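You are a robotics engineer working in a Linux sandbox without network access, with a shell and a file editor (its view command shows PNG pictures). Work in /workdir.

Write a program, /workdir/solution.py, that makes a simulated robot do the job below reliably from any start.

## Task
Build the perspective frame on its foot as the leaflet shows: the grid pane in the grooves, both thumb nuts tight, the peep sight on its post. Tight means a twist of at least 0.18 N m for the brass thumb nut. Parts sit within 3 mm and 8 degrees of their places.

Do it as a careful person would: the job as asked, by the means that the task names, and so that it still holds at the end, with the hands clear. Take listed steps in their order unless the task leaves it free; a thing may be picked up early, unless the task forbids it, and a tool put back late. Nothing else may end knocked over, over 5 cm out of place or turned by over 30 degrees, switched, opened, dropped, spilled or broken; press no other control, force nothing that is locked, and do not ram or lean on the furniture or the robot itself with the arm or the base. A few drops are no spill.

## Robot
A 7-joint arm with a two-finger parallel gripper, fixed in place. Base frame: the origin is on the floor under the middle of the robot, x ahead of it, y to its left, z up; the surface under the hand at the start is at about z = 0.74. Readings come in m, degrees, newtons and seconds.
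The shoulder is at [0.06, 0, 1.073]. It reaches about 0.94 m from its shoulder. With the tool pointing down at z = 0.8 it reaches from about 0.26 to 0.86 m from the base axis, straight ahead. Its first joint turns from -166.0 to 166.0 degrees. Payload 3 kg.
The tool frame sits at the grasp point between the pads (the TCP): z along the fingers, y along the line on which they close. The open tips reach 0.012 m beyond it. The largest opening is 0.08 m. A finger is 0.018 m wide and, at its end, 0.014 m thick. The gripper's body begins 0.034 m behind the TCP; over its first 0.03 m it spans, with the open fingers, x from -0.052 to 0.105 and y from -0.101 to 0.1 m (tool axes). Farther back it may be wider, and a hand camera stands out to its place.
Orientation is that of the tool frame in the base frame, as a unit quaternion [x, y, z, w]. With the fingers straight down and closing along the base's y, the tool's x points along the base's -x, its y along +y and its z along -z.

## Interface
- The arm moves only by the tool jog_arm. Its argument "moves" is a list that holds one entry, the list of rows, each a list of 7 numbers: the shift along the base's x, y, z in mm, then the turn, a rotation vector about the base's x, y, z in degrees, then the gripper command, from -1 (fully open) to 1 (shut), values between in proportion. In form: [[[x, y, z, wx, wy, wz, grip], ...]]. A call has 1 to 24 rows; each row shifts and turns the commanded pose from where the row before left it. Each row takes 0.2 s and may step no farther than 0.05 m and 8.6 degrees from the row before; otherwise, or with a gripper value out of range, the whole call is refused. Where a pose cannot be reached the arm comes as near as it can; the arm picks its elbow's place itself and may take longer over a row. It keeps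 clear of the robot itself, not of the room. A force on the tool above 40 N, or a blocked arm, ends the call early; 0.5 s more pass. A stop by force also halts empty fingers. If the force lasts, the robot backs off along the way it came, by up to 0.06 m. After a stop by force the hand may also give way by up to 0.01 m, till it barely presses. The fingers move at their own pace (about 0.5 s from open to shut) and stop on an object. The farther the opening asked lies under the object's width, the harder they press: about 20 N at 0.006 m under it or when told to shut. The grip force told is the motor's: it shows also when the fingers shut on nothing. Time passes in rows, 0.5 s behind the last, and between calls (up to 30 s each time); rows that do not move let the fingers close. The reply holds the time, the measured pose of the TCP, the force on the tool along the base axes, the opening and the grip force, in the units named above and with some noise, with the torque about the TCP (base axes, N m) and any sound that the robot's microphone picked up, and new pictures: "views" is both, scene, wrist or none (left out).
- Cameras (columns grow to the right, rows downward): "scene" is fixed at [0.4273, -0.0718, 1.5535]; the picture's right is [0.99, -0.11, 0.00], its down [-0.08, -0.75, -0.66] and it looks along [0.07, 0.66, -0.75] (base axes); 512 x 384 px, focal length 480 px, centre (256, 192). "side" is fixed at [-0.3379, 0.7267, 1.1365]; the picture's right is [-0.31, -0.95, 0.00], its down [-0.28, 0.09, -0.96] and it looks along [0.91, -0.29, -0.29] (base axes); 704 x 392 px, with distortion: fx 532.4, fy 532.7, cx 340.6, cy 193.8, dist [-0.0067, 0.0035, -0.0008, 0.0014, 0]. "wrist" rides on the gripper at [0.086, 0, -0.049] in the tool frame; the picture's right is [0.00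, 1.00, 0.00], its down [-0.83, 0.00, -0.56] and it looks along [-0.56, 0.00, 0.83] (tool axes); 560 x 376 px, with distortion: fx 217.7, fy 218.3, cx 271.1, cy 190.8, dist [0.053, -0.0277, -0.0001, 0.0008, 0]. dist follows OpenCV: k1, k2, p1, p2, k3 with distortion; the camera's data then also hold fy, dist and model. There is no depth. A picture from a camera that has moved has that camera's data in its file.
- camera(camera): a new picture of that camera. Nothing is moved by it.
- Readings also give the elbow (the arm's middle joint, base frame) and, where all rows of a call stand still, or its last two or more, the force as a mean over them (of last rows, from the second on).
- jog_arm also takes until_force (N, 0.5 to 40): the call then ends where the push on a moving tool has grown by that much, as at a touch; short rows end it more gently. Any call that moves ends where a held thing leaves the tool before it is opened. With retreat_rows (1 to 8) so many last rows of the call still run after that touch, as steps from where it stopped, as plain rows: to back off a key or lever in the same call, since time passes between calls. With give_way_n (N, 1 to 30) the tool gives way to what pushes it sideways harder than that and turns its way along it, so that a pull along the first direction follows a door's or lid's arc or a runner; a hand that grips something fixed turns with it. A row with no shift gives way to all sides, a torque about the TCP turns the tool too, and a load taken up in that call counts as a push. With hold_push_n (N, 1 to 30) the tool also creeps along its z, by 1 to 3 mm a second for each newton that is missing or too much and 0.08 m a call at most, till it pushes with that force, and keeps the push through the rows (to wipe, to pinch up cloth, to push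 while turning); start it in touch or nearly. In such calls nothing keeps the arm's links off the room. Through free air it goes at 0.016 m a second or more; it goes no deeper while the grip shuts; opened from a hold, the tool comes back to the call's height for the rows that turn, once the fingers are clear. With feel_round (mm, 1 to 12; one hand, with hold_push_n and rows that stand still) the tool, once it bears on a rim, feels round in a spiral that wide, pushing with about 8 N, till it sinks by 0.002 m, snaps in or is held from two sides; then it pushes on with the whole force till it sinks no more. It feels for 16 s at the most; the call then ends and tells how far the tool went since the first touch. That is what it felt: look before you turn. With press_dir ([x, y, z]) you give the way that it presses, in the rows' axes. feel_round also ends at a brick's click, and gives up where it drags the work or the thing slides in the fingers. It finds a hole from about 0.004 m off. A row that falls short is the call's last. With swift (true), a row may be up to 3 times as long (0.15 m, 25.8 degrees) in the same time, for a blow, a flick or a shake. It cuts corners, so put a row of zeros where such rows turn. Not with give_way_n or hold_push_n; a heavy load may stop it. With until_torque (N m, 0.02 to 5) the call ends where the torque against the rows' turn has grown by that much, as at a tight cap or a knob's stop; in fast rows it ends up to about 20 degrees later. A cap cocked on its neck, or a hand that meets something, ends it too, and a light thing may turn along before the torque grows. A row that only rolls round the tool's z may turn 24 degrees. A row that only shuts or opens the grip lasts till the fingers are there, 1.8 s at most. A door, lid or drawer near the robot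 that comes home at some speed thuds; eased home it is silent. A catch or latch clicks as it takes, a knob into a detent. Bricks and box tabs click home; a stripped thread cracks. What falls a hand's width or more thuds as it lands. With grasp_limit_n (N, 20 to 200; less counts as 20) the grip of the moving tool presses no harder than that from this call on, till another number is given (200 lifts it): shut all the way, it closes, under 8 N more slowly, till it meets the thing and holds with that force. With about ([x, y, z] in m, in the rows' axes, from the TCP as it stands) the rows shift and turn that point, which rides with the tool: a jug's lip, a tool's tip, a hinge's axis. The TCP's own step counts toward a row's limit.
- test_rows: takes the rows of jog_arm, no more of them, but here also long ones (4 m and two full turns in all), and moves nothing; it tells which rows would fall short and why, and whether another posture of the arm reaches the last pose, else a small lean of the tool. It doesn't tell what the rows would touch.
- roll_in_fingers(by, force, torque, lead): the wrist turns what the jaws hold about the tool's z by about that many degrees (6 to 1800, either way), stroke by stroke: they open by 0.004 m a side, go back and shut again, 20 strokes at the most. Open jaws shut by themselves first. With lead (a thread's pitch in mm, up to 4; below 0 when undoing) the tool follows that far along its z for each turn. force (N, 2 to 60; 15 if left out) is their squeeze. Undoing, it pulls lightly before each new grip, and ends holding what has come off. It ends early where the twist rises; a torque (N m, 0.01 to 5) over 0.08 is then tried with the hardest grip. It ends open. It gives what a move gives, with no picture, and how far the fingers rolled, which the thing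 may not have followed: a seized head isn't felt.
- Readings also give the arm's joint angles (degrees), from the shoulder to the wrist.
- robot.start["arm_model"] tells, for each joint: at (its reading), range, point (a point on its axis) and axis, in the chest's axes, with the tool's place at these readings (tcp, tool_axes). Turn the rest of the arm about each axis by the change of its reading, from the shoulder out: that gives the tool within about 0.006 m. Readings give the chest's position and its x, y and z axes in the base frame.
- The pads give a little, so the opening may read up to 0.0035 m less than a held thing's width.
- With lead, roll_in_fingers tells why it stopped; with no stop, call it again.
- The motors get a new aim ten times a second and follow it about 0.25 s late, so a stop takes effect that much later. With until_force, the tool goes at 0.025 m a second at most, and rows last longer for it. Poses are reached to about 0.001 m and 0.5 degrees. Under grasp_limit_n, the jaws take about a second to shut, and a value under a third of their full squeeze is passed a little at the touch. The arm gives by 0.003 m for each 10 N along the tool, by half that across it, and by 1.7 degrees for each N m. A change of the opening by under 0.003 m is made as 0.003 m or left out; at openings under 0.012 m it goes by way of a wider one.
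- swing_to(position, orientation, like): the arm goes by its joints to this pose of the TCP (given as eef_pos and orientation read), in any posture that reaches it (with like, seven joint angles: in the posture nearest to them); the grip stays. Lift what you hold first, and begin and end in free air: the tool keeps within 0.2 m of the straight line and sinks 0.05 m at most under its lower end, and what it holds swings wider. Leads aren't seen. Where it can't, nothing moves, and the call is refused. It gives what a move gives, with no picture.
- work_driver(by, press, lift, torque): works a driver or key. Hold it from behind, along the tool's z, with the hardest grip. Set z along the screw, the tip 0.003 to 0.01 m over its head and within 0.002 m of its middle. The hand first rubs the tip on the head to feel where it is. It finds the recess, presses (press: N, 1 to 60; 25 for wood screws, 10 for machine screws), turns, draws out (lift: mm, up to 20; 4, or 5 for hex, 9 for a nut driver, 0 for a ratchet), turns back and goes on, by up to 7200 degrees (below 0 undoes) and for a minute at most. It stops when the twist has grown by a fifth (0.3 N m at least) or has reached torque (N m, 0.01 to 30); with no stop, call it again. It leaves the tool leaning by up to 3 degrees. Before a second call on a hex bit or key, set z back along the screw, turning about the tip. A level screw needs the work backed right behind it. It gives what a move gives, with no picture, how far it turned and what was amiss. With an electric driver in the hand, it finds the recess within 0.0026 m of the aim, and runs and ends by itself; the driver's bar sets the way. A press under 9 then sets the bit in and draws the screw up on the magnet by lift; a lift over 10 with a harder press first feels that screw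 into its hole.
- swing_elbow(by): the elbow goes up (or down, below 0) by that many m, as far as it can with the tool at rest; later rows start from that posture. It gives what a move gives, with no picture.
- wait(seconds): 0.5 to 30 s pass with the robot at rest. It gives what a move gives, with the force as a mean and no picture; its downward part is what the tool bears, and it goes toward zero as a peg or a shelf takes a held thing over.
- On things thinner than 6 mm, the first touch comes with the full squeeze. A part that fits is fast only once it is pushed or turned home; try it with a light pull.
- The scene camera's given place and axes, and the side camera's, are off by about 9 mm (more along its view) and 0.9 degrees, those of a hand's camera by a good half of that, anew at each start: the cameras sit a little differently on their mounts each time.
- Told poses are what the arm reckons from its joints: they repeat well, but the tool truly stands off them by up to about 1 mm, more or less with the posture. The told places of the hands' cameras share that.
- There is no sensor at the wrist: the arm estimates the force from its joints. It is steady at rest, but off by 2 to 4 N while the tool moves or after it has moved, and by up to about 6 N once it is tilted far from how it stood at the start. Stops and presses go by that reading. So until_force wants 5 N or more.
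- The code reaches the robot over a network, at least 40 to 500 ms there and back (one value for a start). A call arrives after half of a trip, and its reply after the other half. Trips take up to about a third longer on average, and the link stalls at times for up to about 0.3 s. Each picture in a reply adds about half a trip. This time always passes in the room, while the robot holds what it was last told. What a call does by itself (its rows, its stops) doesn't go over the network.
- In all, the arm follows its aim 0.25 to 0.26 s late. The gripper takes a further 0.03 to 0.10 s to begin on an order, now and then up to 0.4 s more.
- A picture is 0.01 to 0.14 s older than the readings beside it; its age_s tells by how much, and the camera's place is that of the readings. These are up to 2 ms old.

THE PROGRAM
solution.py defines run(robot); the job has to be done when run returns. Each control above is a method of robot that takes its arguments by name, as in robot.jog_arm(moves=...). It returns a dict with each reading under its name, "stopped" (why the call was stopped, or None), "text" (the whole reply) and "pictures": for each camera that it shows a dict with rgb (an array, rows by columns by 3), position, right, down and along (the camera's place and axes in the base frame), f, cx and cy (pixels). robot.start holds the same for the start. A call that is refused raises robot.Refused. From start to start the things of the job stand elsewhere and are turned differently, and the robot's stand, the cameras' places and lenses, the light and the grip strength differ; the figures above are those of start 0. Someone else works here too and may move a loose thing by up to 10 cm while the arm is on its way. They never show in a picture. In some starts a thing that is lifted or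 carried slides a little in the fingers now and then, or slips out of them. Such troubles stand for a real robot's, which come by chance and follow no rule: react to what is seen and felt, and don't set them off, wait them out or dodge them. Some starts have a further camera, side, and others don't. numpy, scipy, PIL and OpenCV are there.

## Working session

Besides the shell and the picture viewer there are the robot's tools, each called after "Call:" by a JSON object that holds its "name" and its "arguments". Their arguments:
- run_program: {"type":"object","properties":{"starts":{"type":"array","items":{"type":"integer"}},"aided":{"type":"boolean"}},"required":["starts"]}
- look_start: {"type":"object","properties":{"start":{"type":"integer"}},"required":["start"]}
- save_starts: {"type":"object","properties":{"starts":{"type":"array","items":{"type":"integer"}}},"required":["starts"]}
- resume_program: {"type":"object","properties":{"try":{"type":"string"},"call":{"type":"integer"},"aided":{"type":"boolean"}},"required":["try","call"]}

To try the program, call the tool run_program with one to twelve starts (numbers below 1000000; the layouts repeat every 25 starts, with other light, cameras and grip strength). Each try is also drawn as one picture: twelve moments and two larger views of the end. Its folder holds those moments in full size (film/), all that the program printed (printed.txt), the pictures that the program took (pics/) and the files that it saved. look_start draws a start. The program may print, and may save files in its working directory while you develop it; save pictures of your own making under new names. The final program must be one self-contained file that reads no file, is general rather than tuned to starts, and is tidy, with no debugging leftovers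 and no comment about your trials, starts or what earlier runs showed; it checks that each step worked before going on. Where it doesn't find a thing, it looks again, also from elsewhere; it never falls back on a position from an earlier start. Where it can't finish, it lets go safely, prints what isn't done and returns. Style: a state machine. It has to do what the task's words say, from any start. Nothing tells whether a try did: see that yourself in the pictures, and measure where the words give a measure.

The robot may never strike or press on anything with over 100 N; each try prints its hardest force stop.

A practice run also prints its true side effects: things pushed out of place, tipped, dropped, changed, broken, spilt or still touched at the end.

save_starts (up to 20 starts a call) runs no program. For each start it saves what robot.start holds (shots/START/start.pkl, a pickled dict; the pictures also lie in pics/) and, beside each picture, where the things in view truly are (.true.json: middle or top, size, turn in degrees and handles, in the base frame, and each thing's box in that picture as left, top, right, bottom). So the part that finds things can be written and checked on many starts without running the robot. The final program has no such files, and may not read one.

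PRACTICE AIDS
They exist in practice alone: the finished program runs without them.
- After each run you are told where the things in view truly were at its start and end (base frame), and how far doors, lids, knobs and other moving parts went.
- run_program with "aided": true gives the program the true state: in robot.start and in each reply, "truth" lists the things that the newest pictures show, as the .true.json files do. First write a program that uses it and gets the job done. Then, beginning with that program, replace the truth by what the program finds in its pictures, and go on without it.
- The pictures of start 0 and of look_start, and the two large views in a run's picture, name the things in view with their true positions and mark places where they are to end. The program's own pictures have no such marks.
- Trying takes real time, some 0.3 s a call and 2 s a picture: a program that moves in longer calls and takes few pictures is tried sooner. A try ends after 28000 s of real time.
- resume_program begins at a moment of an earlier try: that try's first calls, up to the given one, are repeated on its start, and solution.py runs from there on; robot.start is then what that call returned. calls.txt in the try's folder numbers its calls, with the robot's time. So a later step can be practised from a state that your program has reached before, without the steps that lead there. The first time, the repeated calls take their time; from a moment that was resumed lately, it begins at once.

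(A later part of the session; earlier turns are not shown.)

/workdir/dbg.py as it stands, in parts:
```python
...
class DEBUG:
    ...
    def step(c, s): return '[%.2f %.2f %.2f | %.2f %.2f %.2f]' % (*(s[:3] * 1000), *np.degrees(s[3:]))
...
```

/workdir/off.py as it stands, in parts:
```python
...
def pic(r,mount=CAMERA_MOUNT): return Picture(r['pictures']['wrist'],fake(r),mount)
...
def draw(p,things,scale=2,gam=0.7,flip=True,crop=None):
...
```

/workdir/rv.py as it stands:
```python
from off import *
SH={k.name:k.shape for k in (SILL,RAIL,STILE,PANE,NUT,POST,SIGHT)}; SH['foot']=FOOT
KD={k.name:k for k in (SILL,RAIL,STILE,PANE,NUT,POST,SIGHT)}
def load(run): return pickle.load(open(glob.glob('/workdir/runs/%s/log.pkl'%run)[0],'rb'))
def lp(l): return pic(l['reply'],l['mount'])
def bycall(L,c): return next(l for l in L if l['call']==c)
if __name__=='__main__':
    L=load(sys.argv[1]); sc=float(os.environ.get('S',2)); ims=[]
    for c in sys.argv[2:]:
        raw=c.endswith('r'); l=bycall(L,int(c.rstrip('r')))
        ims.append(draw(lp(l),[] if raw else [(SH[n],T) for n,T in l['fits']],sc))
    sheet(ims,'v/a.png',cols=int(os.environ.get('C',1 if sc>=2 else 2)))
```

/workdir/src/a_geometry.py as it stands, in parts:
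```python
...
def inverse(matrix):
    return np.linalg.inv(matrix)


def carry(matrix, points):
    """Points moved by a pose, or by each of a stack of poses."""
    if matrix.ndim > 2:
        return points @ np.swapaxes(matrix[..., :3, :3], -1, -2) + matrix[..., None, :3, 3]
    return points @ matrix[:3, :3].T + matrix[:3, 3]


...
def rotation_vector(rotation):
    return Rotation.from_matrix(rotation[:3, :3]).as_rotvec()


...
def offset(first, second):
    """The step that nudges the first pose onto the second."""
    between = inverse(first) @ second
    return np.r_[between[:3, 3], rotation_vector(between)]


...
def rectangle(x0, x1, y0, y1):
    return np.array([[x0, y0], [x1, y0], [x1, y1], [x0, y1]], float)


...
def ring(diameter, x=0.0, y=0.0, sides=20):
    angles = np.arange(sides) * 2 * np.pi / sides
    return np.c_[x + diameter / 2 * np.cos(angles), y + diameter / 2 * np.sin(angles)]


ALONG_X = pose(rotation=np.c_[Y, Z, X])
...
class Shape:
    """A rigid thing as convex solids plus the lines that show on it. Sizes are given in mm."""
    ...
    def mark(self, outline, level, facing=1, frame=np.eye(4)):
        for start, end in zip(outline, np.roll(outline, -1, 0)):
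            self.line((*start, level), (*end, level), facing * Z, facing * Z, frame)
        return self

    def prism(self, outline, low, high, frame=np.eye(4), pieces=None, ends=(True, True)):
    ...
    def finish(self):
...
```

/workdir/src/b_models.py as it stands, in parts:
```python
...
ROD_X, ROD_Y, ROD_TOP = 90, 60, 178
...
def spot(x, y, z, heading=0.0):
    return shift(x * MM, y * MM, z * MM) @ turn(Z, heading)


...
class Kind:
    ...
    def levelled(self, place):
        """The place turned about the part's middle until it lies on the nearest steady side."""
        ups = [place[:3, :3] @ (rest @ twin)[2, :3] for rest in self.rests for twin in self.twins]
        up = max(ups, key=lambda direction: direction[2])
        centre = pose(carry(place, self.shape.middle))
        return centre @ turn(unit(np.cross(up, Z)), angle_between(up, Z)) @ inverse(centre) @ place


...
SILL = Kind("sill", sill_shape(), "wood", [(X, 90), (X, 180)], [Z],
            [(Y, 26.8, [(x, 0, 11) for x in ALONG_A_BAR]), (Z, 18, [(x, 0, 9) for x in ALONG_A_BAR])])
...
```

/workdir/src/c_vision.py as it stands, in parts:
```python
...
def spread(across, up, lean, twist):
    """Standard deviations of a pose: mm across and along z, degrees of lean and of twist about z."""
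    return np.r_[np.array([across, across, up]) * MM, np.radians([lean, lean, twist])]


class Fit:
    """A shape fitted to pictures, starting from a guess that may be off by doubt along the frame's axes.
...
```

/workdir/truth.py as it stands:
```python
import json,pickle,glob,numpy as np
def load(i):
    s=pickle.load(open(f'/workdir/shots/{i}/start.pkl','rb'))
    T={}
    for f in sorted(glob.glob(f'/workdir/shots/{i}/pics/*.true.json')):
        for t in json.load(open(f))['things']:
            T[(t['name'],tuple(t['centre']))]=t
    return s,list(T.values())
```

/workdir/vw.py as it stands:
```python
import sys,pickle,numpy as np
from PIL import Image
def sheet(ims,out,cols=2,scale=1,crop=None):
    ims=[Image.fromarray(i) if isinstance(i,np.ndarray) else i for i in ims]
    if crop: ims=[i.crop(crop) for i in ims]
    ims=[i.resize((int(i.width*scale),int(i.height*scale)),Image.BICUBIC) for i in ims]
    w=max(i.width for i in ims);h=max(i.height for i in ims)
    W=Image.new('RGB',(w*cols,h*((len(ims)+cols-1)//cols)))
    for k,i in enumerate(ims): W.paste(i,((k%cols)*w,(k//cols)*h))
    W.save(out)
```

```bash
cd /workdir && python - <<'E'
from off import *
rec=pickle.load(open('runs/012_start6/rec.pkl','rb'))
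g=rec[0][1]; last=None
for tag,c,p,q,f in rec:
    cc=np.r_[(c[:3,3]-g[:3,3])*1000,np.degrees(rotation_vector(c@inverse(g)))]
    pp=np.r_[(p[:3,3]-g[:3,3])*1000,np.degrees(rotation_vector(p@inverse(g)))]
    if last is None or np.abs(pp-last).max()>0.16:
        print(tag,'cmd %.1f'%cc[np.abs(cc).argmax()],pp.round(2),q)
    last=pp
E
```

```text
zero cmd 0.0 [ 0.   -0.3   0.   -0.09 -0.21  0.23] [44.4 43.6 -1.6 64.1  0.9 72.2 87.8]
ax0 cmd 0.8 [ 0.9   0.4  -0.1  -0.09 -0.21  0.23] [44.4 43.9 -1.6 63.7  0.9 72.4 87.8]
ax0 cmd 1.8 [ 2.2  -0.4   0.1  -0.09 -0.21  0.23] [44.3 44.  -1.6 63.4  0.9 72.5 87.7]
ax0 cmd 3.0 [ 3.2   0.1  -0.3  -0.09 -0.21  0.23] [44.3 44.3 -1.6 62.9  0.9 72.7 87.7]
ax0 cmd 3.2 [ 3.1   0.2  -0.1  -0.09 -0.21  0.23] [44.3 44.3 -1.6 62.9  0.9 72.7 87.7]
ax0 cmd 4.0 [ 4.1   0.2  -0.4  -0.09 -0.21  0.23] [44.2 44.6 -1.6 62.4  0.9 72.9 87.7]
ax0 cmd 4.2 [ 4.    0.2   0.   -0.09 -0.21  0.23] [44.2 44.6 -1.6 62.5  0.9 72.9 87.7]
ax0 cmd 4.6 [ 4.5  -0.6   0.   -0.09 -0.21  0.23] [44.2 44.5 -1.6 62.6  1.  72.8 87.6]
ax0 cmd 5.0 [ 5.1  -0.1  -0.5  -0.09 -0.21  0.23] [44.1 44.7 -1.6 62.2  1.  73.  87.6]
ax0 cmd 5.2 [ 4.9  -0.2   0.2  -0.09 -0.21  0.23] [44.2 44.6 -1.6 62.3  1.  73.  87.6]
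ax0 cmd 5.6 [ 5.7   0.1   0.   -0.09 -0.21  0.23] [44.1 44.9 -1.6 61.8  1.  73.2 87.5]
ax0 cmd 5.2 [ 4.8  -0.2   0.3  -0.09 -0.21  0.23] [44.2 44.6 -1.6 62.4  1.  72.9 87.6]
ax0 cmd 5.0 [ 4.9  -0.2   0.1  -0.09 -0.21  0.23] [44.2 44.6 -1.6 62.3  1.  72.9 87.6]
ax0 cmd 4.2 [ 4.3  -0.6  -0.2  -0.09 -0.21  0.23] [44.2 44.4 -1.6 62.7  1.  72.8 87.6]
ax0 cmd 4.0 [ 4.1  -0.6   0.1  -0.09 -0.21  0.23] [44.2 44.3 -1.6 62.8  0.9 72.7 87.6]
ax0 cmd 3.6 [ 3.5   0.3  -0.1  -0.09 -0.21  0.23] [44.3 44.5 -1.6 62.7  0.9 72.8 87.7]
ax0 cmd 3.0 [ 2.7   0.1   0.4  -0.09 -0.21  0.23] [44.3 44.1 -1.6 63.1  0.9 72.6 87.7]
ax0 cmd 2.8 [ 2.7   0.    0.1  -0.09 -0.21  0.23] [44.3 44.2 -1.6 63.1  0.9 72.6 87.7]
ax0 cmd 2.0 [ 1.8  -0.4   0.1  -0.09 -0.21  0.23] [44.3 43.9 -1.6 63.6  0.9 72.4 87.7]
ax0 cmd 1.0 [ 0.4   0.1   0.1  -0.09 -0.21  0.23] [44.4 43.7 -1.6 63.9  0.9 72.3 87.8]
ax1 cmd 0.6 [ 0.    1.2   0.4  -0.09 -0.21  0.23] [44.5 43.8 -1.6 63.7  0.9 72.4 87.9]
ax1 cmd 0.8 [ 0.1   1.1   0.2  -0.09 -0.21  0.23] [44.5 43.8 -1.6 63.7  0.9 72.4 87.9]
ax1 cmd 1.8 [-0.5   2.2   0.4  -0.09 -0.21  0.23] [44.5 43.9 -1.6 63.5  0.9 72.5 88. ]
ax1 cmd 2.8 [ 0.2   3.4  -0.1  -0.09 -0.21  0.23] [44.6 44.3 -1.5 62.9  0.9 72.7 88. ]
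ax1 cmd 3.0 [ 0.2   3.4   0.2  -0.09 -0.21  0.23] [44.6 44.3 -1.5 62.9  0.9 72.7 88. ]
ax1 cmd 3.8 [-0.2   4.2   0.1  -0.09 -0.21  0.23] [44.6 44.4 -1.5 62.7  0.9 72.8 88.1]
ax1 cmd 5.0 [-0.6   5.4   0.   -0.09 -0.21  0.23] [44.7 44.5 -1.5 62.5  0.9 72.9 88.2]
ax1 cmd 5.6 [ 0.3   5.4  -0.1  -0.09 -0.21  0.23] [44.6 44.8 -1.5 62.   0.9 73.1 88.1]
ax1 cmd 6.0 [ 0.2   6.5   0.4  -0.09 -0.21  0.23] [44.7 44.9 -1.5 61.8  0.9 73.2 88.2]
ax1 cmd 5.8 [ 0.2   6.3   0.3  -0.09 -0.21  0.23] [44.7 44.9 -1.5 61.9  0.9 73.2 88.2]
ax1 cmd 5.6 [ 0.5   5.2   0.   -0.09 -0.21  0.23] [44.6 44.8 -1.5 62.1  0.9 73.1 88.1]
ax1 cmd 4.8 [-0.1   5.   -0.4  -0.09 -0.21  0.23] [44.7 44.6 -1.5 62.4  0.9 72.9 88.1]
ax1 cmd 4.2 [ 0.4   4.1  -0.1  -0.09 -0.21  0.23] [44.6 44.5 -1.5 62.6  0.9 72.8 88.1]
ax1 cmd 4.0 [ 0.3   4.2  -0.3  -0.09 -0.21  0.23] [44.6 44.5 -1.5 62.6  0.9 72.8 88.1]
ax1 cmd 3.2 [-0.2   2.7   0.   -0.09 -0.21  0.23] [44.6 44.1 -1.5 63.3  0.9 72.5 88. ]
ax1 cmd 3.0 [-0.3   2.7  -0.2  -0.09 -0.21  0.23] [44.6 44.1 -1.5 63.3  0.9 72.5 88. ]
ax1 cmd 2.0 [ 0.4   1.7  -0.3  -0.09 -0.21  0.23] [44.5 44.  -1.6 63.5  0.9 72.5 87.9]
ax1 cmd 1.0 [ 0.4   0.8  -0.2  -0.09 -0.21  0.23] [44.4 43.9 -1.6 63.7  0.9 72.4 87.9]
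ax1 cmd 0.8 [ 0.4   0.9   0.   -0.09 -0.21  0.23] [44.4 43.9 -1.6 63.6  0.9 72.4 87.9]
ax1 cmd 0.6 [-0.5   0.4  -0.3  -0.09 -0.21  0.23] [44.5 43.6 -1.6 64.1  0.9 72.2 87.9]
ax2 cmd 0.6 [ 0.   -0.4   0.8  -0.09 -0.21  0.23] [44.4 43.5 -1.6 64.2  0.9 72.2 87.8]
ax2 cmd 1.6 [ 0.1  -0.5   1.8  -0.09 -0.21  0.23] [44.4 43.5 -1.6 64.1  0.9 72.4 87.8]
ax2 cmd 2.6 [ 0.   -0.4   2.9  -0.09 -0.21  0.23] [44.4 43.4 -1.6 64.   0.9 72.5 87.8]
ax2 cmd 3.6 [ 0.   -0.4   3.6  -0.09 -0.21  0.23] [44.4 43.4 -1.6 63.9  0.9 72.6 87.8]
ax2 cmd 4.4 [-0.1   0.3   4.9  -0.09 -0.21  0.08] [44.4 43.4 -1.6 63.7  0.9 72.8 87.9]
ax2 cmd 4.6 [ 0.   -0.1   4.5  -0.09 -0.21  0.23] [44.4 43.4 -1.6 63.7  0.9 72.7 87.8]
ax2 cmd 5.2 [ 0.   -0.2   5.6  -0.09 -0.21  0.23] [44.4 43.4 -1.6 63.6  0.9 72.9 87.8]
ax2 cmd 6.0 [ 0.    0.    6.4  -0.09 -0.21  0.23] [44.4 43.4 -1.6 63.5  0.9 73.  87.8]
ax2 cmd 5.6 [ 0.   -0.1   5.4  -0.09 -0.21  0.23] [44.4 43.4 -1.6 63.6  0.9 72.9 87.8]
ax2 cmd 4.6 [ 0.   -0.1   4.3  -0.09 -0.21  0.23] [44.4 43.4 -1.6 63.7  0.9 72.7 87.8]
ax2 cmd 4.4 [ 0.   -0.1   4.5  -0.09 -0.21  0.23] [44.4 43.4 -1.6 63.7  0.9 72.7 87.8]
ax2 cmd 3.6 [ 0.2  -0.2   3.2  -0.09 -0.21  0.23] [44.4 43.5 -1.6 63.9  0.9 72.6 87.8]
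ax2 cmd 2.6 [-0.1  -0.4   2.1  -0.09 -0.21  0.23] [44.4 43.5 -1.6 64.   0.9 72.5 87.8]
ax2 cmd 1.6 [-0.1  -0.3   1.2  -0.09 -0.21  0.23] [44.4 43.5 -1.6 64.1  0.9 72.3 87.8]
ax2 cmd 0.6 [ 0.   -0.4   0.2  -0.09 -0.21  0.23] [44.4 43.5 -1.6 64.2  0.9 72.2 87.8]
ax3 cmd 0.2 [-0.1  -0.3   0.2   0.36 -0.03  0.23] [44.2 43.4 -1.4 64.5  1.3 71.8 87.6]
ax3 cmd 0.3 [-0.2  -0.2   0.    0.36 -0.03  0.23] [44.2 43.4 -1.4 64.5  1.3 71.8 87.6]
ax3 cmd 0.8 [-0.1  -0.3   0.1   0.81  0.16  0.23] [44.  43.2 -1.2 64.9  1.6 71.5 87.4]
ax3 cmd 1.3 [-0.2  -0.5   0.2   1.45 -0.1   0.18] [43.9 42.5 -1.1 66.2  1.9 70.2 87.3]
ax3 cmd 1.4 [-0.1  -0.5   0.    1.45 -0.1   0.18] [43.9 42.5 -1.1 66.1  1.8 70.2 87.3]
ax3 cmd 1.8 [-0.1  -0.3   0.3   2.    0.04  0.18] [43.6 42.4 -0.9 66.5  2.2 69.9 87.1]
ax3 cmd 1.9 [-0.1  -0.6   0.1   1.9   0.08  0.18] [43.6 42.4 -0.9 66.5  2.2 69.9 87.1]
ax3 cmd 2.4 [-0.1  -0.6   0.2   2.45  0.23  0.18] [43.4 42.2 -0.7 66.8  2.6 69.6 86.8]
ax3 cmd 2.7 [-0.5  -0.7  -0.4   2.53 -0.18  0.18] [43.5 41.8 -0.8 67.7  2.5 68.8 86.9]
ax3 cmd 2.8 [-0.2  -0.4   0.1   2.64 -0.22  0.18] [43.5 41.7 -0.8 67.7  2.5 68.7 86.9]
ax3 cmd 2.9 [-0.1  -0.4   0.1   3.13  0.07  0.18] [43.3 41.6 -0.6 68.   2.8 68.3 86.6]
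ax3 cmd 3.0 [-0.2  -0.7   0.2   3.09 -0.04  0.18] [43.3 41.6 -0.6 68.   2.8 68.3 86.7]
ax3 cmd 2.6 [-0.2  -0.7   0.1   2.64 -0.22  0.18] [43.5 41.7 -0.8 67.7  2.5 68.7 86.9]
ax3 cmd 2.2 [-0.2   0.2  -0.3   2.21 -0.05  0.18] [43.6 42.2 -0.9 66.9  2.3 69.4 87.1]
ax3 cmd 2.1 [ 0.1  -0.1   0.    2.21 -0.05  0.18] [43.6 42.2 -0.9 66.9  2.3 69.4 87. ]
ax3 cmd 1.8 [ 0.2  -0.1  -0.1   1.76 -0.23  0.18] [43.8 42.3 -1.1 66.5  1.9 69.7 87.2]
ax3 cmd 1.5 [-0.1  -0.1  -0.6   1.58  0.21  0.18] [43.7 42.8 -1.  65.7  2.1 70.7 87.2]
ax3 cmd 1.4 [0.2  0.   0.   1.53 0.11 0.18] [43.7 42.8 -1.  65.7  2.1 70.6 87.2]
ax3 cmd 1.2 [0.2  0.   0.   1.13 0.03 0.23] [43.9 43.  -1.2 65.3  1.7 71.  87.4]
ax3 cmd 0.7 [ 0.2   0.2  -0.1   0.64 -0.26  0.08] [44.2 43.2 -1.3 65.   1.3 71.3 87.6]
ax3 cmd 0.2 [ 0.2   0.   -0.8   0.26  0.02  0.08] [44.2 43.5 -1.4 64.4  1.2 72.  87.7]
ax3 cmd 0.1 [ 0.   -0.1   0.3   0.26  0.02  0.08] [44.2 43.5 -1.4 64.3  1.2 72.1 87.7]
ax4 cmd 0.3 [ 0.2  -0.1   0.5   0.18  0.42  0.08] [44.1 44.  -1.3 63.3  1.3 73.  87.6]
ax4 cmd 0.4 [ 0.1  -0.1   0.2   0.07  0.47  0.08] [44.1 44.  -1.3 63.3  1.3 73.  87.6]
ax4 cmd 0.8 [ 0.2  -0.2  -0.2  -0.12  0.92  0.08] [44.  44.5 -1.3 62.4  1.5 73.9 87.6]
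ax4 cmd 0.9 [ 0.2  -0.1   0.3  -0.12  0.92  0.08] [44.  44.5 -1.3 62.4  1.5 73.9 87.6]
ax4 cmd 1.4 [ 0.2  -0.1   0.    0.15  1.55  0.08] [43.7 44.8 -1.  61.8  1.9 74.5 87.3]
ax4 cmd 1.5 [ 0.2  -0.1   0.2   0.15  1.55  0.08] [43.7 44.8 -1.  61.8  1.9 74.5 87.3]
ax4 cmd 1.9 [ 0.3   0.    0.   -0.04  2.    0.08] [43.6 45.3 -0.9 60.8  2.1 75.4 87.3]
ax4 cmd 2.0 [ 0.3  -0.1   0.2  -0.04  2.    0.08] [43.6 45.3 -0.9 60.8  2.1 75.4 87.3]
ax4 cmd 2.4 [ 0.2  -0.1   0.6  -0.23  2.45  0.08] [43.5 45.9 -0.9 59.7  2.2 76.4 87.2]
ax4 cmd 2.5 [ 0.4  -0.1   0.2  -0.23  2.45  0.08] [43.5 45.9 -0.9 59.7  2.2 76.4 87.2]
ax4 cmd 2.9 [ 0.4  -0.1  -0.1   0.08  3.19  0.18] [43.2 46.2 -0.6 59.1  2.7 77.  87. ]
ax4 cmd 3.0 [ 0.5  -0.1   0.3   0.04  3.09  0.18] [43.2 46.2 -0.6 59.1  2.7 77.  87. ]
ax4 cmd 2.7 [ 0.3  -0.2   0.2   0.27  2.74  0.08] [43.3 45.6 -0.7 60.2  2.5 76.  87. ]
ax4 cmd 2.3 [ 0.4  -0.1   0.3  -0.23  2.45  0.18] [43.5 45.8 -0.9 59.8  2.2 76.4 87.2]
ax4 cmd 2.2 [ 0.3  -0.1  -0.1  -0.04  2.    0.08] [43.6 45.3 -0.9 60.9  2.1 75.4 87.2]
ax4 cmd 2.1 [ 0.2  -0.1   0.2  -0.04  2.    0.08] [43.6 45.3 -0.9 60.8  2.1 75.4 87.2]
ax4 cmd 1.6 [ 0.1  -0.3   0.3   0.15  1.55  0.08] [43.7 44.7 -1.  61.9  1.9 74.4 87.3]
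ax4 cmd 1.1 [ 0.2   0.2  -0.7  -0.09  1.28  0.08] [43.9 44.7 -1.2 62.1  1.6 74.2 87.5]
ax4 cmd 1.0 [ 0.2   0.3  -0.4  -0.03  1.13  0.08] [43.9 44.7 -1.2 62.1  1.6 74.1 87.5]
ax4 cmd 0.8 [0.2  0.2  0.4  0.26 0.64 0.08] [44.  44.1 -1.2 63.   1.5 73.2 87.6]
ax4 cmd 0.7 [ 0.1   0.2  -0.1   0.16  0.68  0.08] [44.  44.2 -1.2 63.1  1.5 73.2 87.6]
ax4 cmd 0.2 [-0.1   0.2   0.   -0.11  0.04  0.08] [44.4 43.8 -1.5 63.7  1.  72.6 87.9]
ax5 cmd 0.5 [ 0.    0.1   0.   -0.15 -0.06  0.59] [44.3 43.8 -1.4 63.7  1.  72.6 87.4]
ax5 cmd 1.0 [ 0.    0.1   0.   -0.11  0.04  1.1 ] [44.3 43.8 -1.3 63.7  0.9 72.6 86.9]
ax5 cmd 1.5 [ 0.    0.1   0.   -0.15 -0.06  1.57] [44.2 43.8 -1.2 63.7  0.8 72.6 86.4]
ax5 cmd 2.0 [ 0.    0.1   0.   -0.15 -0.06  2.08] [44.2 43.8 -1.2 63.7  0.8 72.6 85.9]
ax5 cmd 2.5 [ 0.    0.1   0.1  -0.11  0.04  2.55] [44.1 43.8 -1.1 63.7  0.7 72.6 85.5]
ax5 cmd 3.0 [ 0.    0.1   0.1  -0.15 -0.06  3.06] [44.1 43.8 -1.  63.7  0.7 72.6 85. ]
ax5 cmd 2.8 [ 0.1   0.    0.1  -0.15 -0.06  2.55] [44.1 43.8 -1.1 63.7  0.7 72.6 85.5]
ax5 cmd 2.3 [ 0.1   0.    0.1  -0.15 -0.06  2.29] [44.1 43.8 -1.1 63.7  0.8 72.6 85.8]
ax5 cmd 2.2 [ 0.    0.1   0.1  -0.15 -0.06  2.08] [44.2 43.8 -1.2 63.7  0.8 72.6 86. ]
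ax5 cmd 1.8 [ 0.1   0.    0.1  -0.11  0.04  1.57] [44.2 43.8 -1.2 63.7  0.8 72.6 86.5]
ax5 cmd 1.3 [ 0.1   0.    0.1  -0.11  0.04  1.06] [44.2 43.8 -1.3 63.7  0.9 72.6 86.9]
ax5 cmd 0.7 [ 0.    0.1   0.1  -0.11  0.04  0.59] [44.3 43.8 -1.4 63.7  1.  72.6 87.4]
ax5 cmd 0.2 [ 0.    0.1   0.2  -0.11  0.04  0.08] [44.3 43.8 -1.5 63.7  1.  72.6 87.9]
```

```bash
cd /workdir && cat t7.py | head -30; cat > t14.py <<'E'
from rv import *
def sill(inner,floor,outer=13.4,top=18,half=108,hole=7):
    section = np.array([[-outer, 0], [outer, 0], [outer, top], [inner, top], [inner, floor],[-inner, floor], [-inner, top], [-outer, top]])
    pieces = [rectangle(-outer, outer, 0, floor), rectangle(-outer, -inner, 0, top), rectangle(inner, outer, 0, top)]
    shape = Shape(2.5).prism(section, -half, half, ALONG_X, pieces)
    for side in (1, -1):
        shape.mark(ring(hole, side * ROD_X, 0, 12), floor).mark(ring(hole, side * ROD_X, 0, 12), 0, -1)
    return shape.finish()
cases=[]
for run,idx in (('010_start6',[9]),('010_start19',[9])):
    L=load(run); l=L[9]; ps=[pic(x['reply'],l['mount']) for x in L[:10]]
    T=l['fits'][0][1]; T=SILL.levelled(T); T[2,3]=l['board'][2,3]+0.012
    cases.append((ps,T))
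L=load('010_start19'); ls=[l for l in L if l['call'] in (37,40,43,47,50,53)]
T=ls[0]['board']@spot(-1.5,-24.8,36,30); cases.append(([lp(l) for l in ls],T))
for inner in (9,9.4,10,11):
    for floor in (10,11,12,13):
        s=sill(inner,floor)
        fs=[Fit(ps,s,T,spread(2,0.3,0.05,2),[]) for ps,T in cases]
        print(inner,floor,['%.3f %.0f'%(f.support,f.evidence) for f in fs])
s=sill(9.4,12); f=Fit(cases[2][0],s,cases[2][1],spread(2,0.3,0.05,2),[])
sheet([draw(p,[(s,f.place)],2) for p in cases[2][0][1:3]],'v/a.png',1)
E
python t14.py
```

```text
from off import *
cal=pickle.load(open('cal.pkl','rb'))
def loadsurvey(n):
    f=[f for f in surveys() if f.endswith('start%d/log.pkl'%n)][0]
    L=pickle.load(open(f,'rb')); M,bo,fo,cams=cal[f]
    P=[pic(r,M) for k,r in L if k=='view']
    for p,c in zip(P,cams): p.camera=c
    return L,P,bo,fo
if __name__=='__main__':
    L,P,bo,fo=loadsurvey(int(sys.argv[1]))
    sheet([draw(p,[],1,1) for p in P],'v/a.png',3)
9 10 ['0.552 668', '0.603 782', '0.459 898']
9 11 ['0.578 702', '0.631 816', '0.479 941']
9 12 ['0.568 671', '0.636 818', '0.516 1009']
9 13 ['0.540 640', '0.615 792', '0.522 1022']
9.4 10 ['0.572 684', '0.624 804', '0.479 943']
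9.4 11 ['0.589 710', '0.652 833', '0.508 1003']
9.4 12 ['0.575 671', '0.645 823', '0.550 1083']
9.4 13 ['0.540 633', '0.615 784', '0.550 1082']
10 10 ['0.611 587', '0.667 758', '0.537 1043']
10 11 ['0.623 603', '0.682 773', '0.600 1171']
10 12 ['0.605 573', '0.671 766', '0.623 1208']
10 13 ['0.561 532', '0.642 732', '0.566 1096']
11 10 ['0.624 536', '0.752 643', '0.598 1059']
11 11 ['0.618 547', '0.748 634', '0.588 1044']
11 12 ['0.617 534', '0.759 646', '0.546 962']
11 13 ['0.597 513', '0.731 621', '0.610 1072']
```

View /workdir/v/a.png

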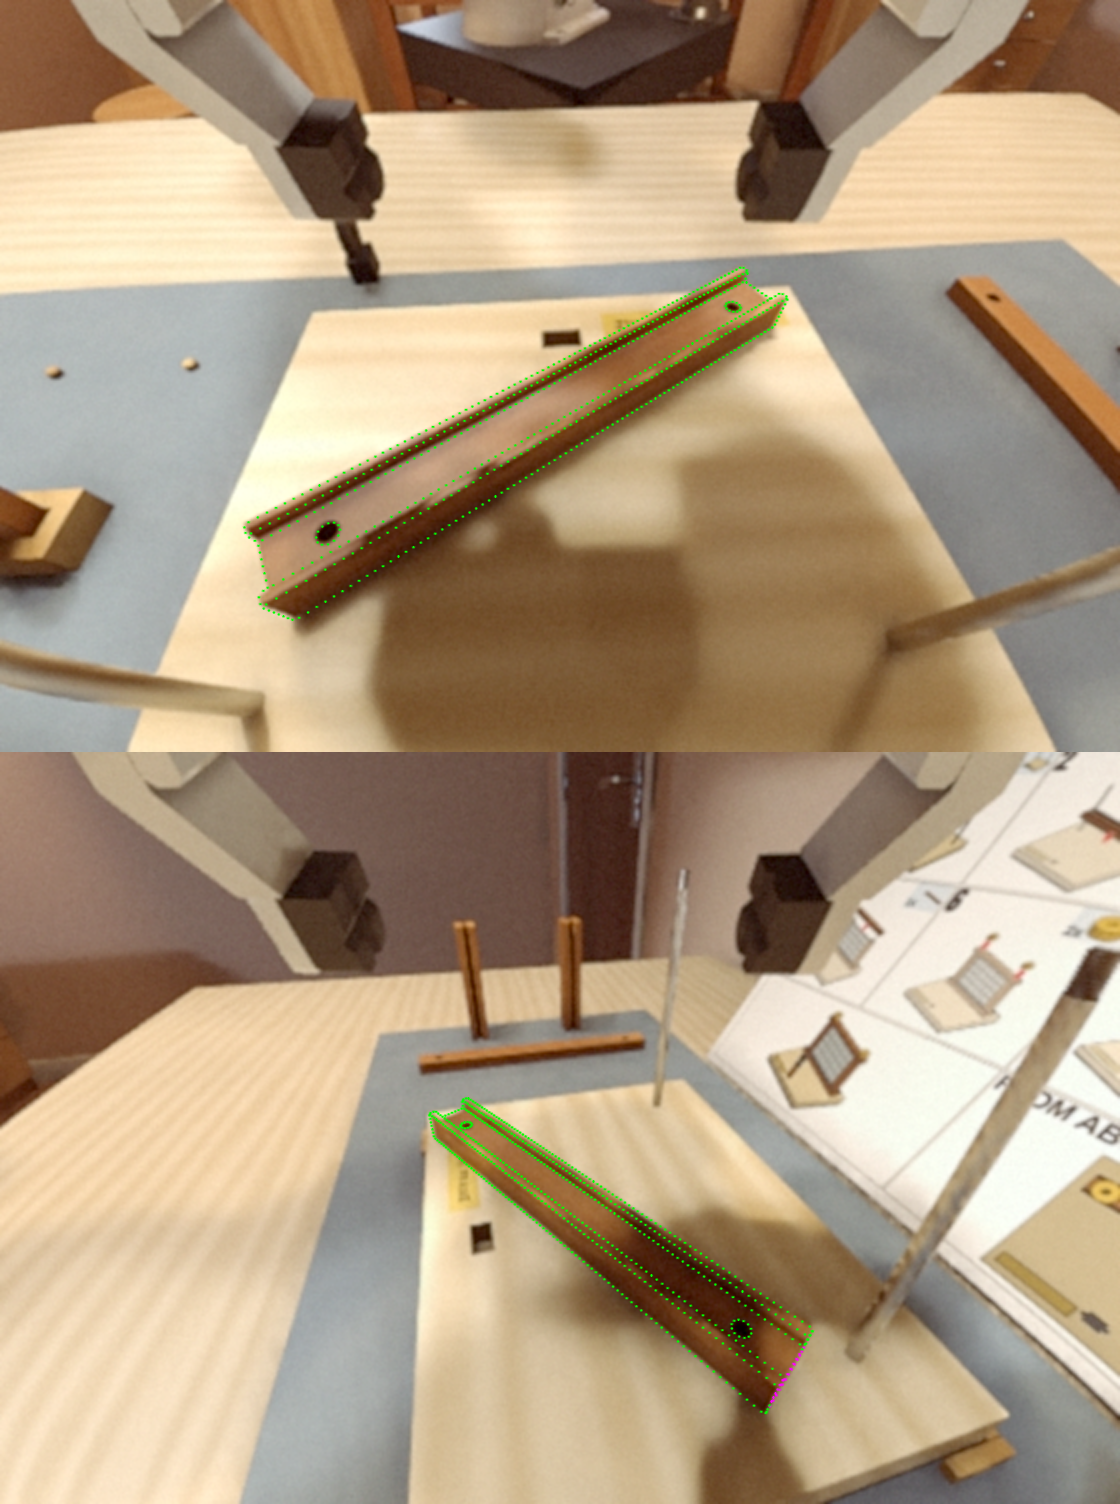

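```bash
cd /workdir && cat >> t14.py <<'E'
s=sill(10.2,12); f=Fit(cases[2][0],s,cases[2][1],spread(2,0.3,0.05,2),[])
ims=[]
for p in cases[2][0][:3]:
    e=min((carry(f.place,np.array([x,0,.012])) for x in (.095,-.095)),key=lambda e:np.linalg.norm(e-p.camera[:3,3]))
    ims+=[draw(p,[],7,crop=(e,42)),draw(p,[(s,f.place)],7,crop=(e,42))]
sheet(ims,'v/a.png',2)
E
python t14.py >/dev/null
```

```text
(no output)
```

View /workdir/v/a.png

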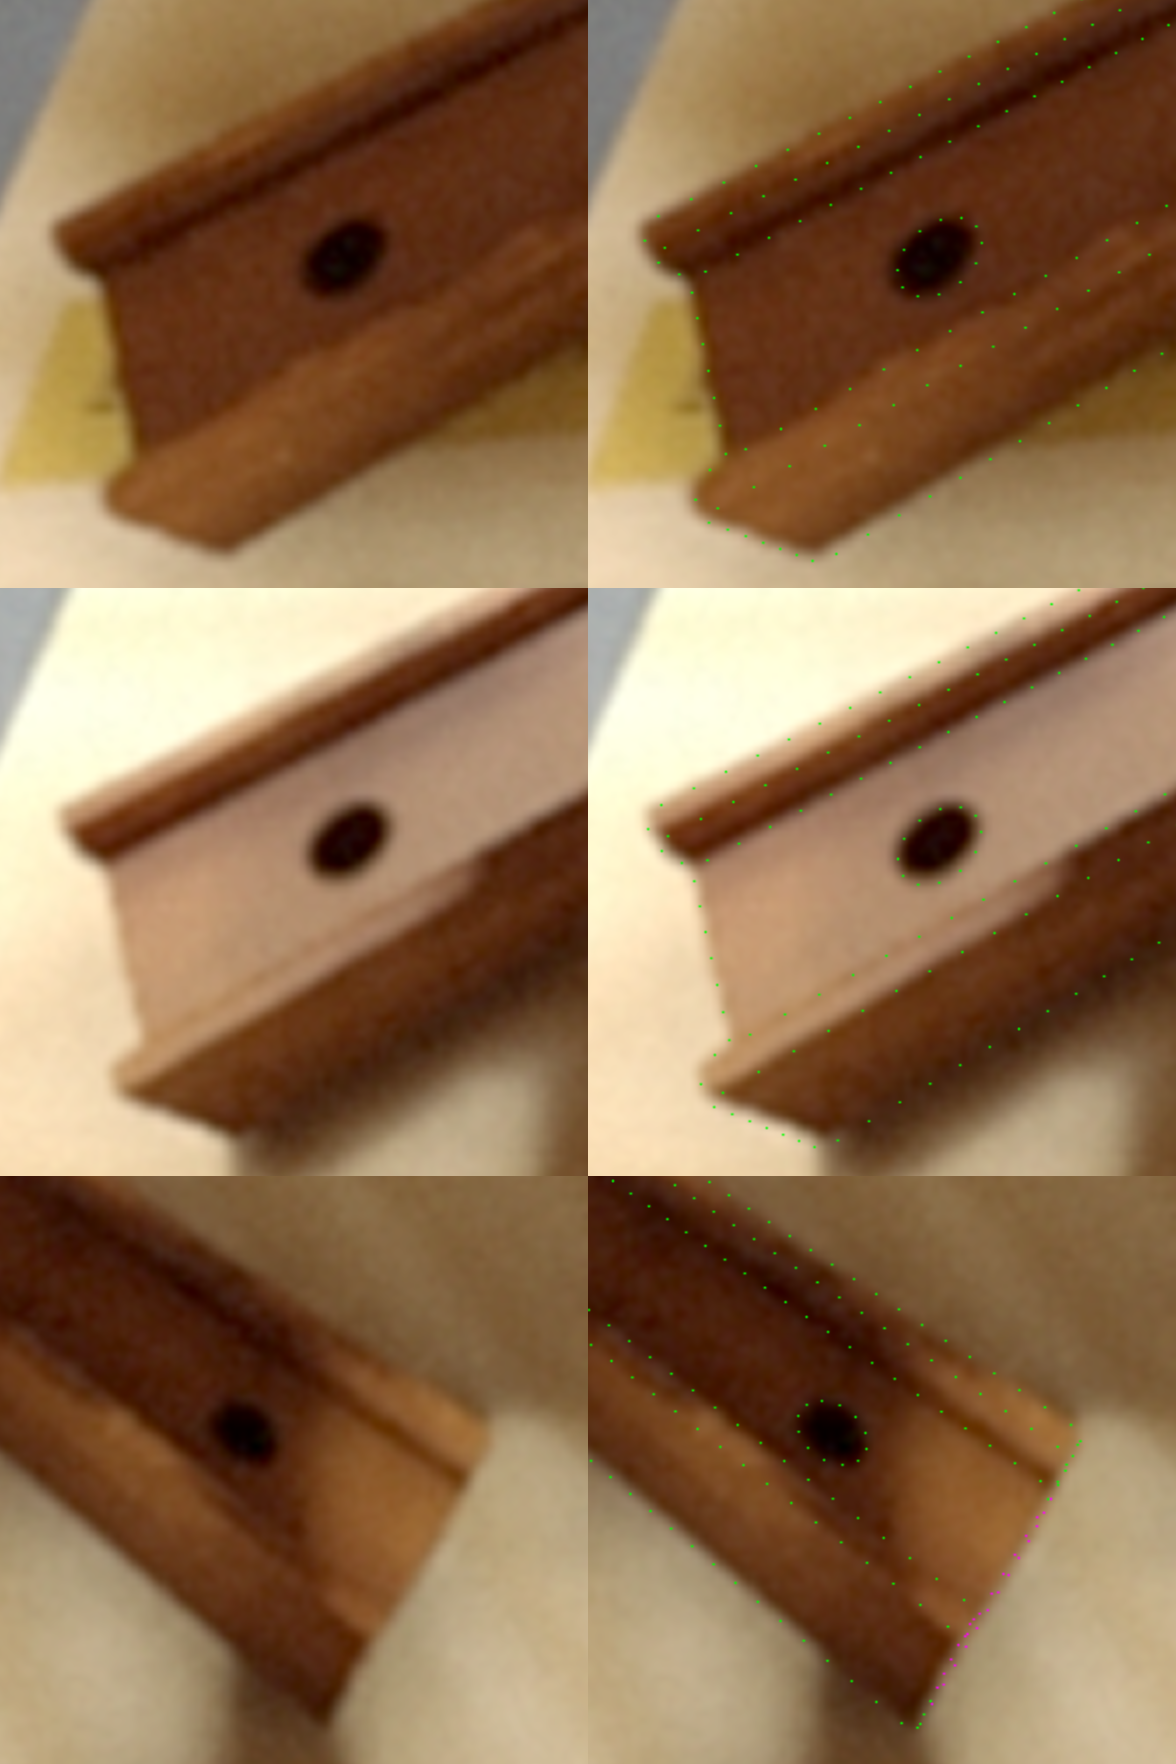

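```bash
cd /workdir && cat > t14.py <<'E'
from rv import *
def sill(inner,itop,floor,outer=13.4,top=18,half=108,hole=7):
    section = np.array([[-outer, 0], [outer, 0], [outer, top], [itop, top], [inner, floor],[-inner, floor], [-itop, top], [-outer, top]])
    pieces = [rectangle(-outer, outer, 0, floor), section[[5,6,7,0]], section[[1,2,3,4]]]
    shape = Shape(2.5).prism(section, -half, half, ALONG_X, pieces)
    for side in (1, -1):
        shape.mark(ring(hole, side * ROD_X, 0, 12), floor).mark(ring(hole, side * ROD_X, 0, 12), 0, -1)
    return shape.finish()
cases=[]
for run,idx in (('010_start6',[9]),('010_start19',[9])):
    L=load(run); l=L[9]; ps=[pic(x['reply'],l['mount']) for x in L[9:10]]
    T=l['fits'][0][1]; T=SILL.levelled(T); T[2,3]=l['board'][2,3]+0.012
    cases.append((ps,T,spread(2,0.3,0.05,2)))
L=load('010_start19'); ls=[l for l in L if l['call'] in (37,40,43,47,50,53)]
T=ls[0]['board']@spot(-1.5,-24.8,36,30); cases.append(([lp(l) for l in ls],T,spread(2,0.3,0.05,2)))
for run in ('010_start6','010_start19'):
    l=bycall(load(run),27); cases.append(([lp(l)],lp(l).tool@inverse(l['hold']),spread(1,1,0.3,0.3)))
def go(*a,**k):
    s=sill(*a,**k)
    fs=[Fit(ps,s,T,d,[],(4,3,2,2,1.5,1.5,1.5)) for ps,T,d in cases]
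    print(a,k,['%.3f'%(f.support) for f in fs], '%.3f'%np.mean([f.support for f in fs]), [DEBUG.step(offset(c[1],f.place))[:18] for c,f in zip(cases[3:],fs[3:])])
for inner in (9.4,10,10.5):
    for itop in (10,10.5,11,11.5):
        if itop>=inner: go(inner,itop,12)
for fl in (11,11.5,12.5): go(9.4,10.5,fl)
for o in (13,13.2,13.6): go(9.4,10.5,12,outer=o)
for o in (107.5,108.5): go(9.4,10.5,12,half=o)
for o in (6.2,6.6,7.4): go(9.4,10.5,12,hole=o)
E
python t14.py
```

```text
(9.4, 10, 12) {} ['0.552', '0.709', '0.622', '0.542', '0.597'] 0.604 ['[-0.15 -0.38 0.10 ', '[0.31 0.32 -0.53 |']
(9.4, 10.5, 12) {} ['0.514', '0.713', '0.679', '0.544', '0.607'] 0.611 ['[0.07 -0.39 0.18 |', '[0.10 0.32 -0.50 |']
(9.4, 11, 12) {} ['0.552', '0.745', '0.679', '0.599', '0.662'] 0.647 ['[-0.07 -0.38 0.19 ', '[0.05 0.29 -0.43 |']
(9.4, 11.5, 12) {} ['0.511', '0.682', '0.650', '0.489', '0.628'] 0.592 ['[-0.81 -0.24 -0.58', '[0.59 0.32 -0.59 |']
(10, 10, 12) {} ['0.590', '0.759', '0.630', '0.573', '0.544'] 0.619 ['[-0.45 -0.42 0.01 ', '[0.34 0.31 -0.57 |']
(10, 10.5, 12) {} ['0.534', '0.695', '0.671', '0.535', '0.510'] 0.589 ['[-0.36 -0.41 0.03 ', '[0.24 0.32 -0.56 |']
(10, 11, 12) {} ['0.516', '0.708', '0.656', '0.582', '0.549'] 0.602 ['[-0.25 -0.40 0.13 ', '[-0.11 0.30 -0.38 ']
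(10, 11.5, 12) {} ['0.471', '0.607', '0.627', '0.445', '0.513'] 0.533 ['[-1.38 -0.22 -0.73', '[1.61 0.35 -0.87 |']
(10.5, 10.5, 12) {} ['0.578', '0.756', '0.633', '0.559', '0.517'] 0.609 ['[-0.20 -0.42 0.06 ', '[-0.36 0.34 -0.36 ']
(10.5, 11, 12) {} ['0.542', '0.723', '0.603', '0.566', '0.541'] 0.595 ['[-0.12 -0.43 0.14 ', '[-0.24 0.33 -0.33 ']
(10.5, 11.5, 12) {} ['0.454', '0.602', '0.582', '0.426', '0.521'] 0.517 ['[-1.45 -0.25 -0.79', '[0.42 0.33 -0.56 |']
(9.4, 10.5, 11) {} ['0.513', '0.703', '0.644', '0.458', '0.457'] 0.555 ['[-0.20 -0.38 0.63 ', '[-0.24 0.29 0.12 |']
(9.4, 10.5, 11.5) {} ['0.515', '0.709', '0.668', '0.482', '0.526'] 0.580 ['[-0.07 -0.39 0.49 ', '[-0.32 0.34 -0.12 ']
(9.4, 10.5, 12.5) {} ['0.519', '0.700', '0.675', '0.567', '0.598'] 0.612 ['[0.43 -0.41 -0.07 ', '[-0.17 0.32 -0.76 ']
(9.4, 10.5, 12) {'outer': 13} ['0.325', '0.471', '0.679', '0.432', '0.531'] 0.487 ['[1.43 -0.32 0.54 |', '[-0.75 0.35 0.23 |']
(9.4, 10.5, 12) {'outer': 13.2} ['0.438', '0.627', '0.699', '0.541', '0.579'] 0.577 ['[0.65 -0.41 0.44 |', '[-0.09 0.32 -0.26 ']
(9.4, 10.5, 12) {'outer': 13.6} ['0.518', '0.687', '0.630', '0.430', '0.486'] 0.550 ['[-0.22 -0.34 -0.05', '[0.02 0.34 -0.67 |']
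(9.4, 10.5, 12) {'half': 107.5} ['0.512', '0.708', '0.672', '0.547', '0.605'] 0.609 ['[0.04 -0.38 0.15 |', '[0.12 0.32 -0.49 |']
(9.4, 10.5, 12) {'half': 108.5} ['0.524', '0.714', '0.649', '0.522', '0.595'] 0.601 ['[0.25 -0.40 0.26 |', '[-0.01 0.32 -0.48 ']
(9.4, 10.5, 12) {'hole': 6.2} ['0.516', '0.714', '0.678', '0.540', '0.601'] 0.610 ['[0.10 -0.39 0.22 |', '[0.05 0.32 -0.48 |']
(9.4, 10.5, 12) {'hole': 6.6} ['0.516', '0.713', '0.679', '0.539', '0.604'] 0.610 ['[0.07 -0.39 0.20 |', '[0.01 0.32 -0.49 |']
(9.4, 10.5, 12) {'hole': 7.4} ['0.512', '0.712', '0.678', '0.545', '0.606'] 0.611 ['[0.09 -0.38 0.17 |', '[0.18 0.32 -0.50 |']
```

```bash
cd /workdir && grep -v "^   \.\|truth" runs/010_start19/debug.txt | head -24 | cut -c1-200; grep -v "^   \.\|truth" runs/010_start6/debug.txt | sed -n 12,18p | cut -c1-200; cat lay.py | head -30; python lay.py | cut -c1-250
```

```text
== survey None call 0
calibration 0.85 [-4.09 0.56 -0.02 | -0.12 0.25 -0.27]
  holder stile 0.80 (-303.4,50.1,67.3) z[-0. -0.  1.] x0
  holder stile 0.86 (-303.3,-50.3,67.3) z[ 0.01 -0.    1.  ] x0
  holder grid pane 0.76 (239.9,90.8,71.5) z[-0.  0.  1.] x-0
  holder post 0.74 (199.9,-0.4,51.2) z[-0.  0.  1.] x0
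  search sill ('0.85', '(-169.9,-0.2,21.5) z[-0. -0.  1.] x-90')
  search head rail ('0.98', '(-234.8,-0.5,19.0) z[ 0. -0.  1.] x90')
  search thumb nut ('0.70', '(291.0,49.3,19.7) z[ 0. -0.  1.] x101')
  search thumb nut ('0.77', '(328.9,-64.9,19.8) z[ 0.01 -0.01  1.  ] x-5')
  search peep sight ('0.86', '(115.1,-154.1,34.3) z[ 0. -0.  1.] x100')
== choose None call 18
== pick the sill call 18
  picking 1.5 (-169.9,-28.7,26.5) z[ 0.  0. -1.] x90 grasp [28.5 -0.  14. ] 0.0268 0.045
  refit 0.78 0.77 [0.14 0.43 0.39 | 1.42 0.01 -0.02] [0.56 0.01 0.10 | -0.08 -0.39 -0.03]
      miss [-0.01 -0.43  0.31] [0.12 0.   0.16] lag [-0.01 -0.43  0.31] [0.12 0.   0.16]
      miss [ 0.04  0.35 -1.19] [ 0.13  0.   -0.24] lag [ 0.04 -0.09 -0.88] [ 0.25  0.01 -0.08]
  opening 26.200000000000003
  hold 0.54 [-0.95 0.35 0.06 | 1.21 -0.01 -0.28]
== carry the sill call 27
== park the sill call 27
  parking (23.7,-11.7,50.7) z[-0.01  0.02 -1.  ] x-150 (0.0,-25.0,45.5) z[0. 0. 1.] x30
== find the sill call 34
  search sill ('0.69', '(-1.5,-24.8,44.7) z[ 0.06 -0.12 -0.99] x30')
== choose None call 18
== pick the sill call 18
  picking 1.5 (-169.6,-28.6,26.4) z[ 0.  0. -1.] x90 grasp [-28.5  -0.   14. ] 0.0268 0.045
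  refit 0.65 0.57 [-0.20 -0.47 0.39 | -1.23 -0.03 -0.02] [-0.08 -0.29 0.05 | -0.06 0.37 0.00]
      miss [ 0.09 -0.26  0.71] [-0.13 -0.21 -0.04] lag [ 0.09 -0.26  0.71] [-0.13 -0.21 -0.04]
      miss [ 0.01 -0.19 -0.89] [ 0.05  0.21 -0.04] lag [ 0.1  -0.46 -0.18] [-0.08  0.   -0.08]
  opening 26.200000000000003
from truth import *
import math
def board(T):
    b=[t for t in T if t['name']=='sight post'][0]
    a=math.radians(-45); R=np.array([[math.cos(a),math.sin(a)],[-math.sin(a),math.cos(a)]])
    return np.array(b['centre'][:2])-R.T@[.2,0],R
if __name__=='__main__':
  for i in range(25):
    s,T=load(i)
    c,R=board(T)
    out=[]
    for t in T:
        if t['name'] in('lipped sill','head rail','peep sight','brass thumb nut'):
            p=R@(np.array(t['centre'][:2])-c[:2])*1000
            out.append('%s(%d,%d,%d y%d t%d)'%(t['name'].split()[-1][:3],p[0],p[1],(t['centre'][2]-.74)*1000,(t['yaw']+45+180)%360-180,t['tilt']))
    print(i,(R@(c[:2]-[.06,0])*1000).round(),' '.join(out), len(s['pictures']))
0 [-83. 703.] sil(-169,0,21 y90 t0) rai(-234,0,18 y90 t0) sig(93,-207,6 y178 t99) nut(263,-24,19 y-157 t0) nut(305,-82,19 y-166 t0) 3
1 [-83. 703.] sil(-181,10,21 y-103 t0) rai(-350,-125,6 y-90 t0) sig(332,18,34 y-23 t0) nut(232,-96,19 y67 t0) nut(349,-115,13 y21 t55) 3
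2 [-83. 703.] sil(-169,0,21 y90 t0) rai(-167,-166,14 y-174 t23) sig(256,-185,6 y-22 t99) nut(178,-124,19 y-82 t0) nut(267,47,19 y-75 t0) 3
3 [ 18. 703.] sil(-170,0,21 y90 t0) rai(-235,0,18 y90 t0) sig(115,-141,34 y13 t0) nut(349,-99,10 y-123 t32) nut(173,-80,19 y-2 t3) 3
4 [-32. 753.] sil(-188,-41,21 y-84 t0) rai(-248,-21,18 y90 t0) sig(331,-35,34 y-47 t0) nut(316,-89,19 y2 t0) nut(54,-152,19 y-107 t0) 3
5 [-83. 703.] sil(-169,0,21 y90 t0) rai(-178,-168,9 y-180 t90) sig(264,-113,34 y-67 t0) nut(121,-143,19 y82 t0) nut(348,-110,13 y-32 t54) 3
6 [ 18. 703.] sil(-170,0,21 y90 t0) rai(-235,0,18 y90 t0) sig(325,-87,34 y-40 t0) nut(313,-39,19 y-130 t0) nut(103,-131,19 y23 t0) 3
7 [-132.  703.] sil(-170,0,21 y90 t0) rai(-246,28,18 y102 t0) sig(245,-132,34 y-39 t0) nut(318,-110,19 y-21 t0) nut(186,-170,13 y-5 t90) 3
8 [ 18. 703.] sil(-170,0,21 y90 t0) rai(-245,158,18 y88 t6) sig(169,-101,34 y90 t0) nut(58,-140,19 y4 t0) nut(231,-147,19 y125 t0) 3
9 [-132.  703.] sil(-170,0,21 y90 t0) rai(-249,70,18 y-91 t0) sig(261,-142,34 y-9 t0) nut(94,-164,12 y169 t47) nut(249,16,19 y136 t0) 3
10 [117. 702.] sil(-169,0,21 y90 t0) rai(-234,0,18 y90 t0) sig(175,-135,34 y-18 t0) nut(351,-73,9 y111 t27) nut(203,-72,19 y101 t0) 3
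11 [-83. 703.] sil(-169,0,21 y90 t0) rai(-193,-168,14 y-170 t17) sig(248,-2,34 y-100 t0) nut(202,-146,19 y-140 t0) nut(88,-164,12 y-155 t49) 3
12 [ 18. 703.] sil(-170,0,21 y90 t0) rai(-231,-128,18 y88 t0) sig(175,-184,6 y-1 t99) nut(104,-125,19 y104 t0) nut(247,-164,10 y-146 t32) 3
13 [-32. 702.] sil(-169,0,21 y90 t0) rai(-231,-35,18 y-87 t0) sig(238,-135,34 y-47 t0) nut(175,-168,9 y-134 t22) nut(354,-15,8 y-3 t12) 3
14 [-83. 752.] sil(-169,0,21 y90 t0) rai(-244,-150,18 y102 t0) sig(297,4,34 y101 t0) nut(334,-110,19 y-112 t0) nut(228,-117,19 y125 t0) 3
15 [ 18. 703.] sil(-186,-40,21 y-113 t0) rai(-323,101,18 y3 t0) sig(106,-131,34 y9 t0) nut(257,-49,19 y141 t0) nut(229,42,19 y136 t0) 3
16 [-83. 703.] sil(-169,33,21 y77 t0) rai(-234,0,18 y90 t0) sig(57,-142,34 y-117 t0) nut(349,35,12 y138 t46) nut(272,-101,19 y-73 t0) 3
17 [117. 702.] sil(-169,0,21 y90 t0) rai(-234,0,18 y90 t0) sig(286,-32,34 y75 t0) nut(238,-38,19 y126 t0) nut(168,-77,19 y40 t0) 3
18 [-132.  703.] sil(-170,0,21 y90 t0) rai(-235,0,18 y90 t0) sig(248,43,34 y-30 t0) nut(249,-154,19 y-139 t0) nut(330,-21,19 y-139 t0) 3
19 [-32. 702.] sil(-169,0,21 y90 t0) rai(-234,0,18 y90 t0) sig(114,-153,34 y-80 t0) nut(290,49,19 y85 t0) nut(329,-64,19 y-177 t0) 3
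20 [-32. 702.] sil(-169,0,21 y90 t0) rai(-253,9,18 y-87 t0) sig(128,-143,34 y150 t0) nut(248,-55,19 y-127 t0) nut(347,-115,13 y-90 t56) 3
21 [-83. 703.] sil(-169,0,21 y90 t0) rai(-249,-89,18 y-99 t0) sig(77,-190,14 y102 t80) nut(372,-5,7 y-18 t180) nut(349,-64,12 y-63 t50) 3
22 [-83. 703.] sil(-169,0,21 y90 t0) rai(-234,0,18 y90 t0) sig(123,-209,6 y-6 t99) nut(275,-164,10 y-59 t31) nut(296,-48,19 y-108 t0) 3
23 [ 18. 703.] sil(-170,0,21 y90 t0) rai(-235,0,18 y90 t0) sig(156,-103,34 y30 t0) nut(236,132,19 y125 t0) nut(306,23,19 y-139 t0) 3
24 [-32. 702.] sil(-169,0,21 y90 t0) rai(-241,45,18 y87 t0) sig(220,-126,34 y29 t0) nut(298,-45,19 y-166 t0) nut(311,-98,19 y71 t0) 3
```

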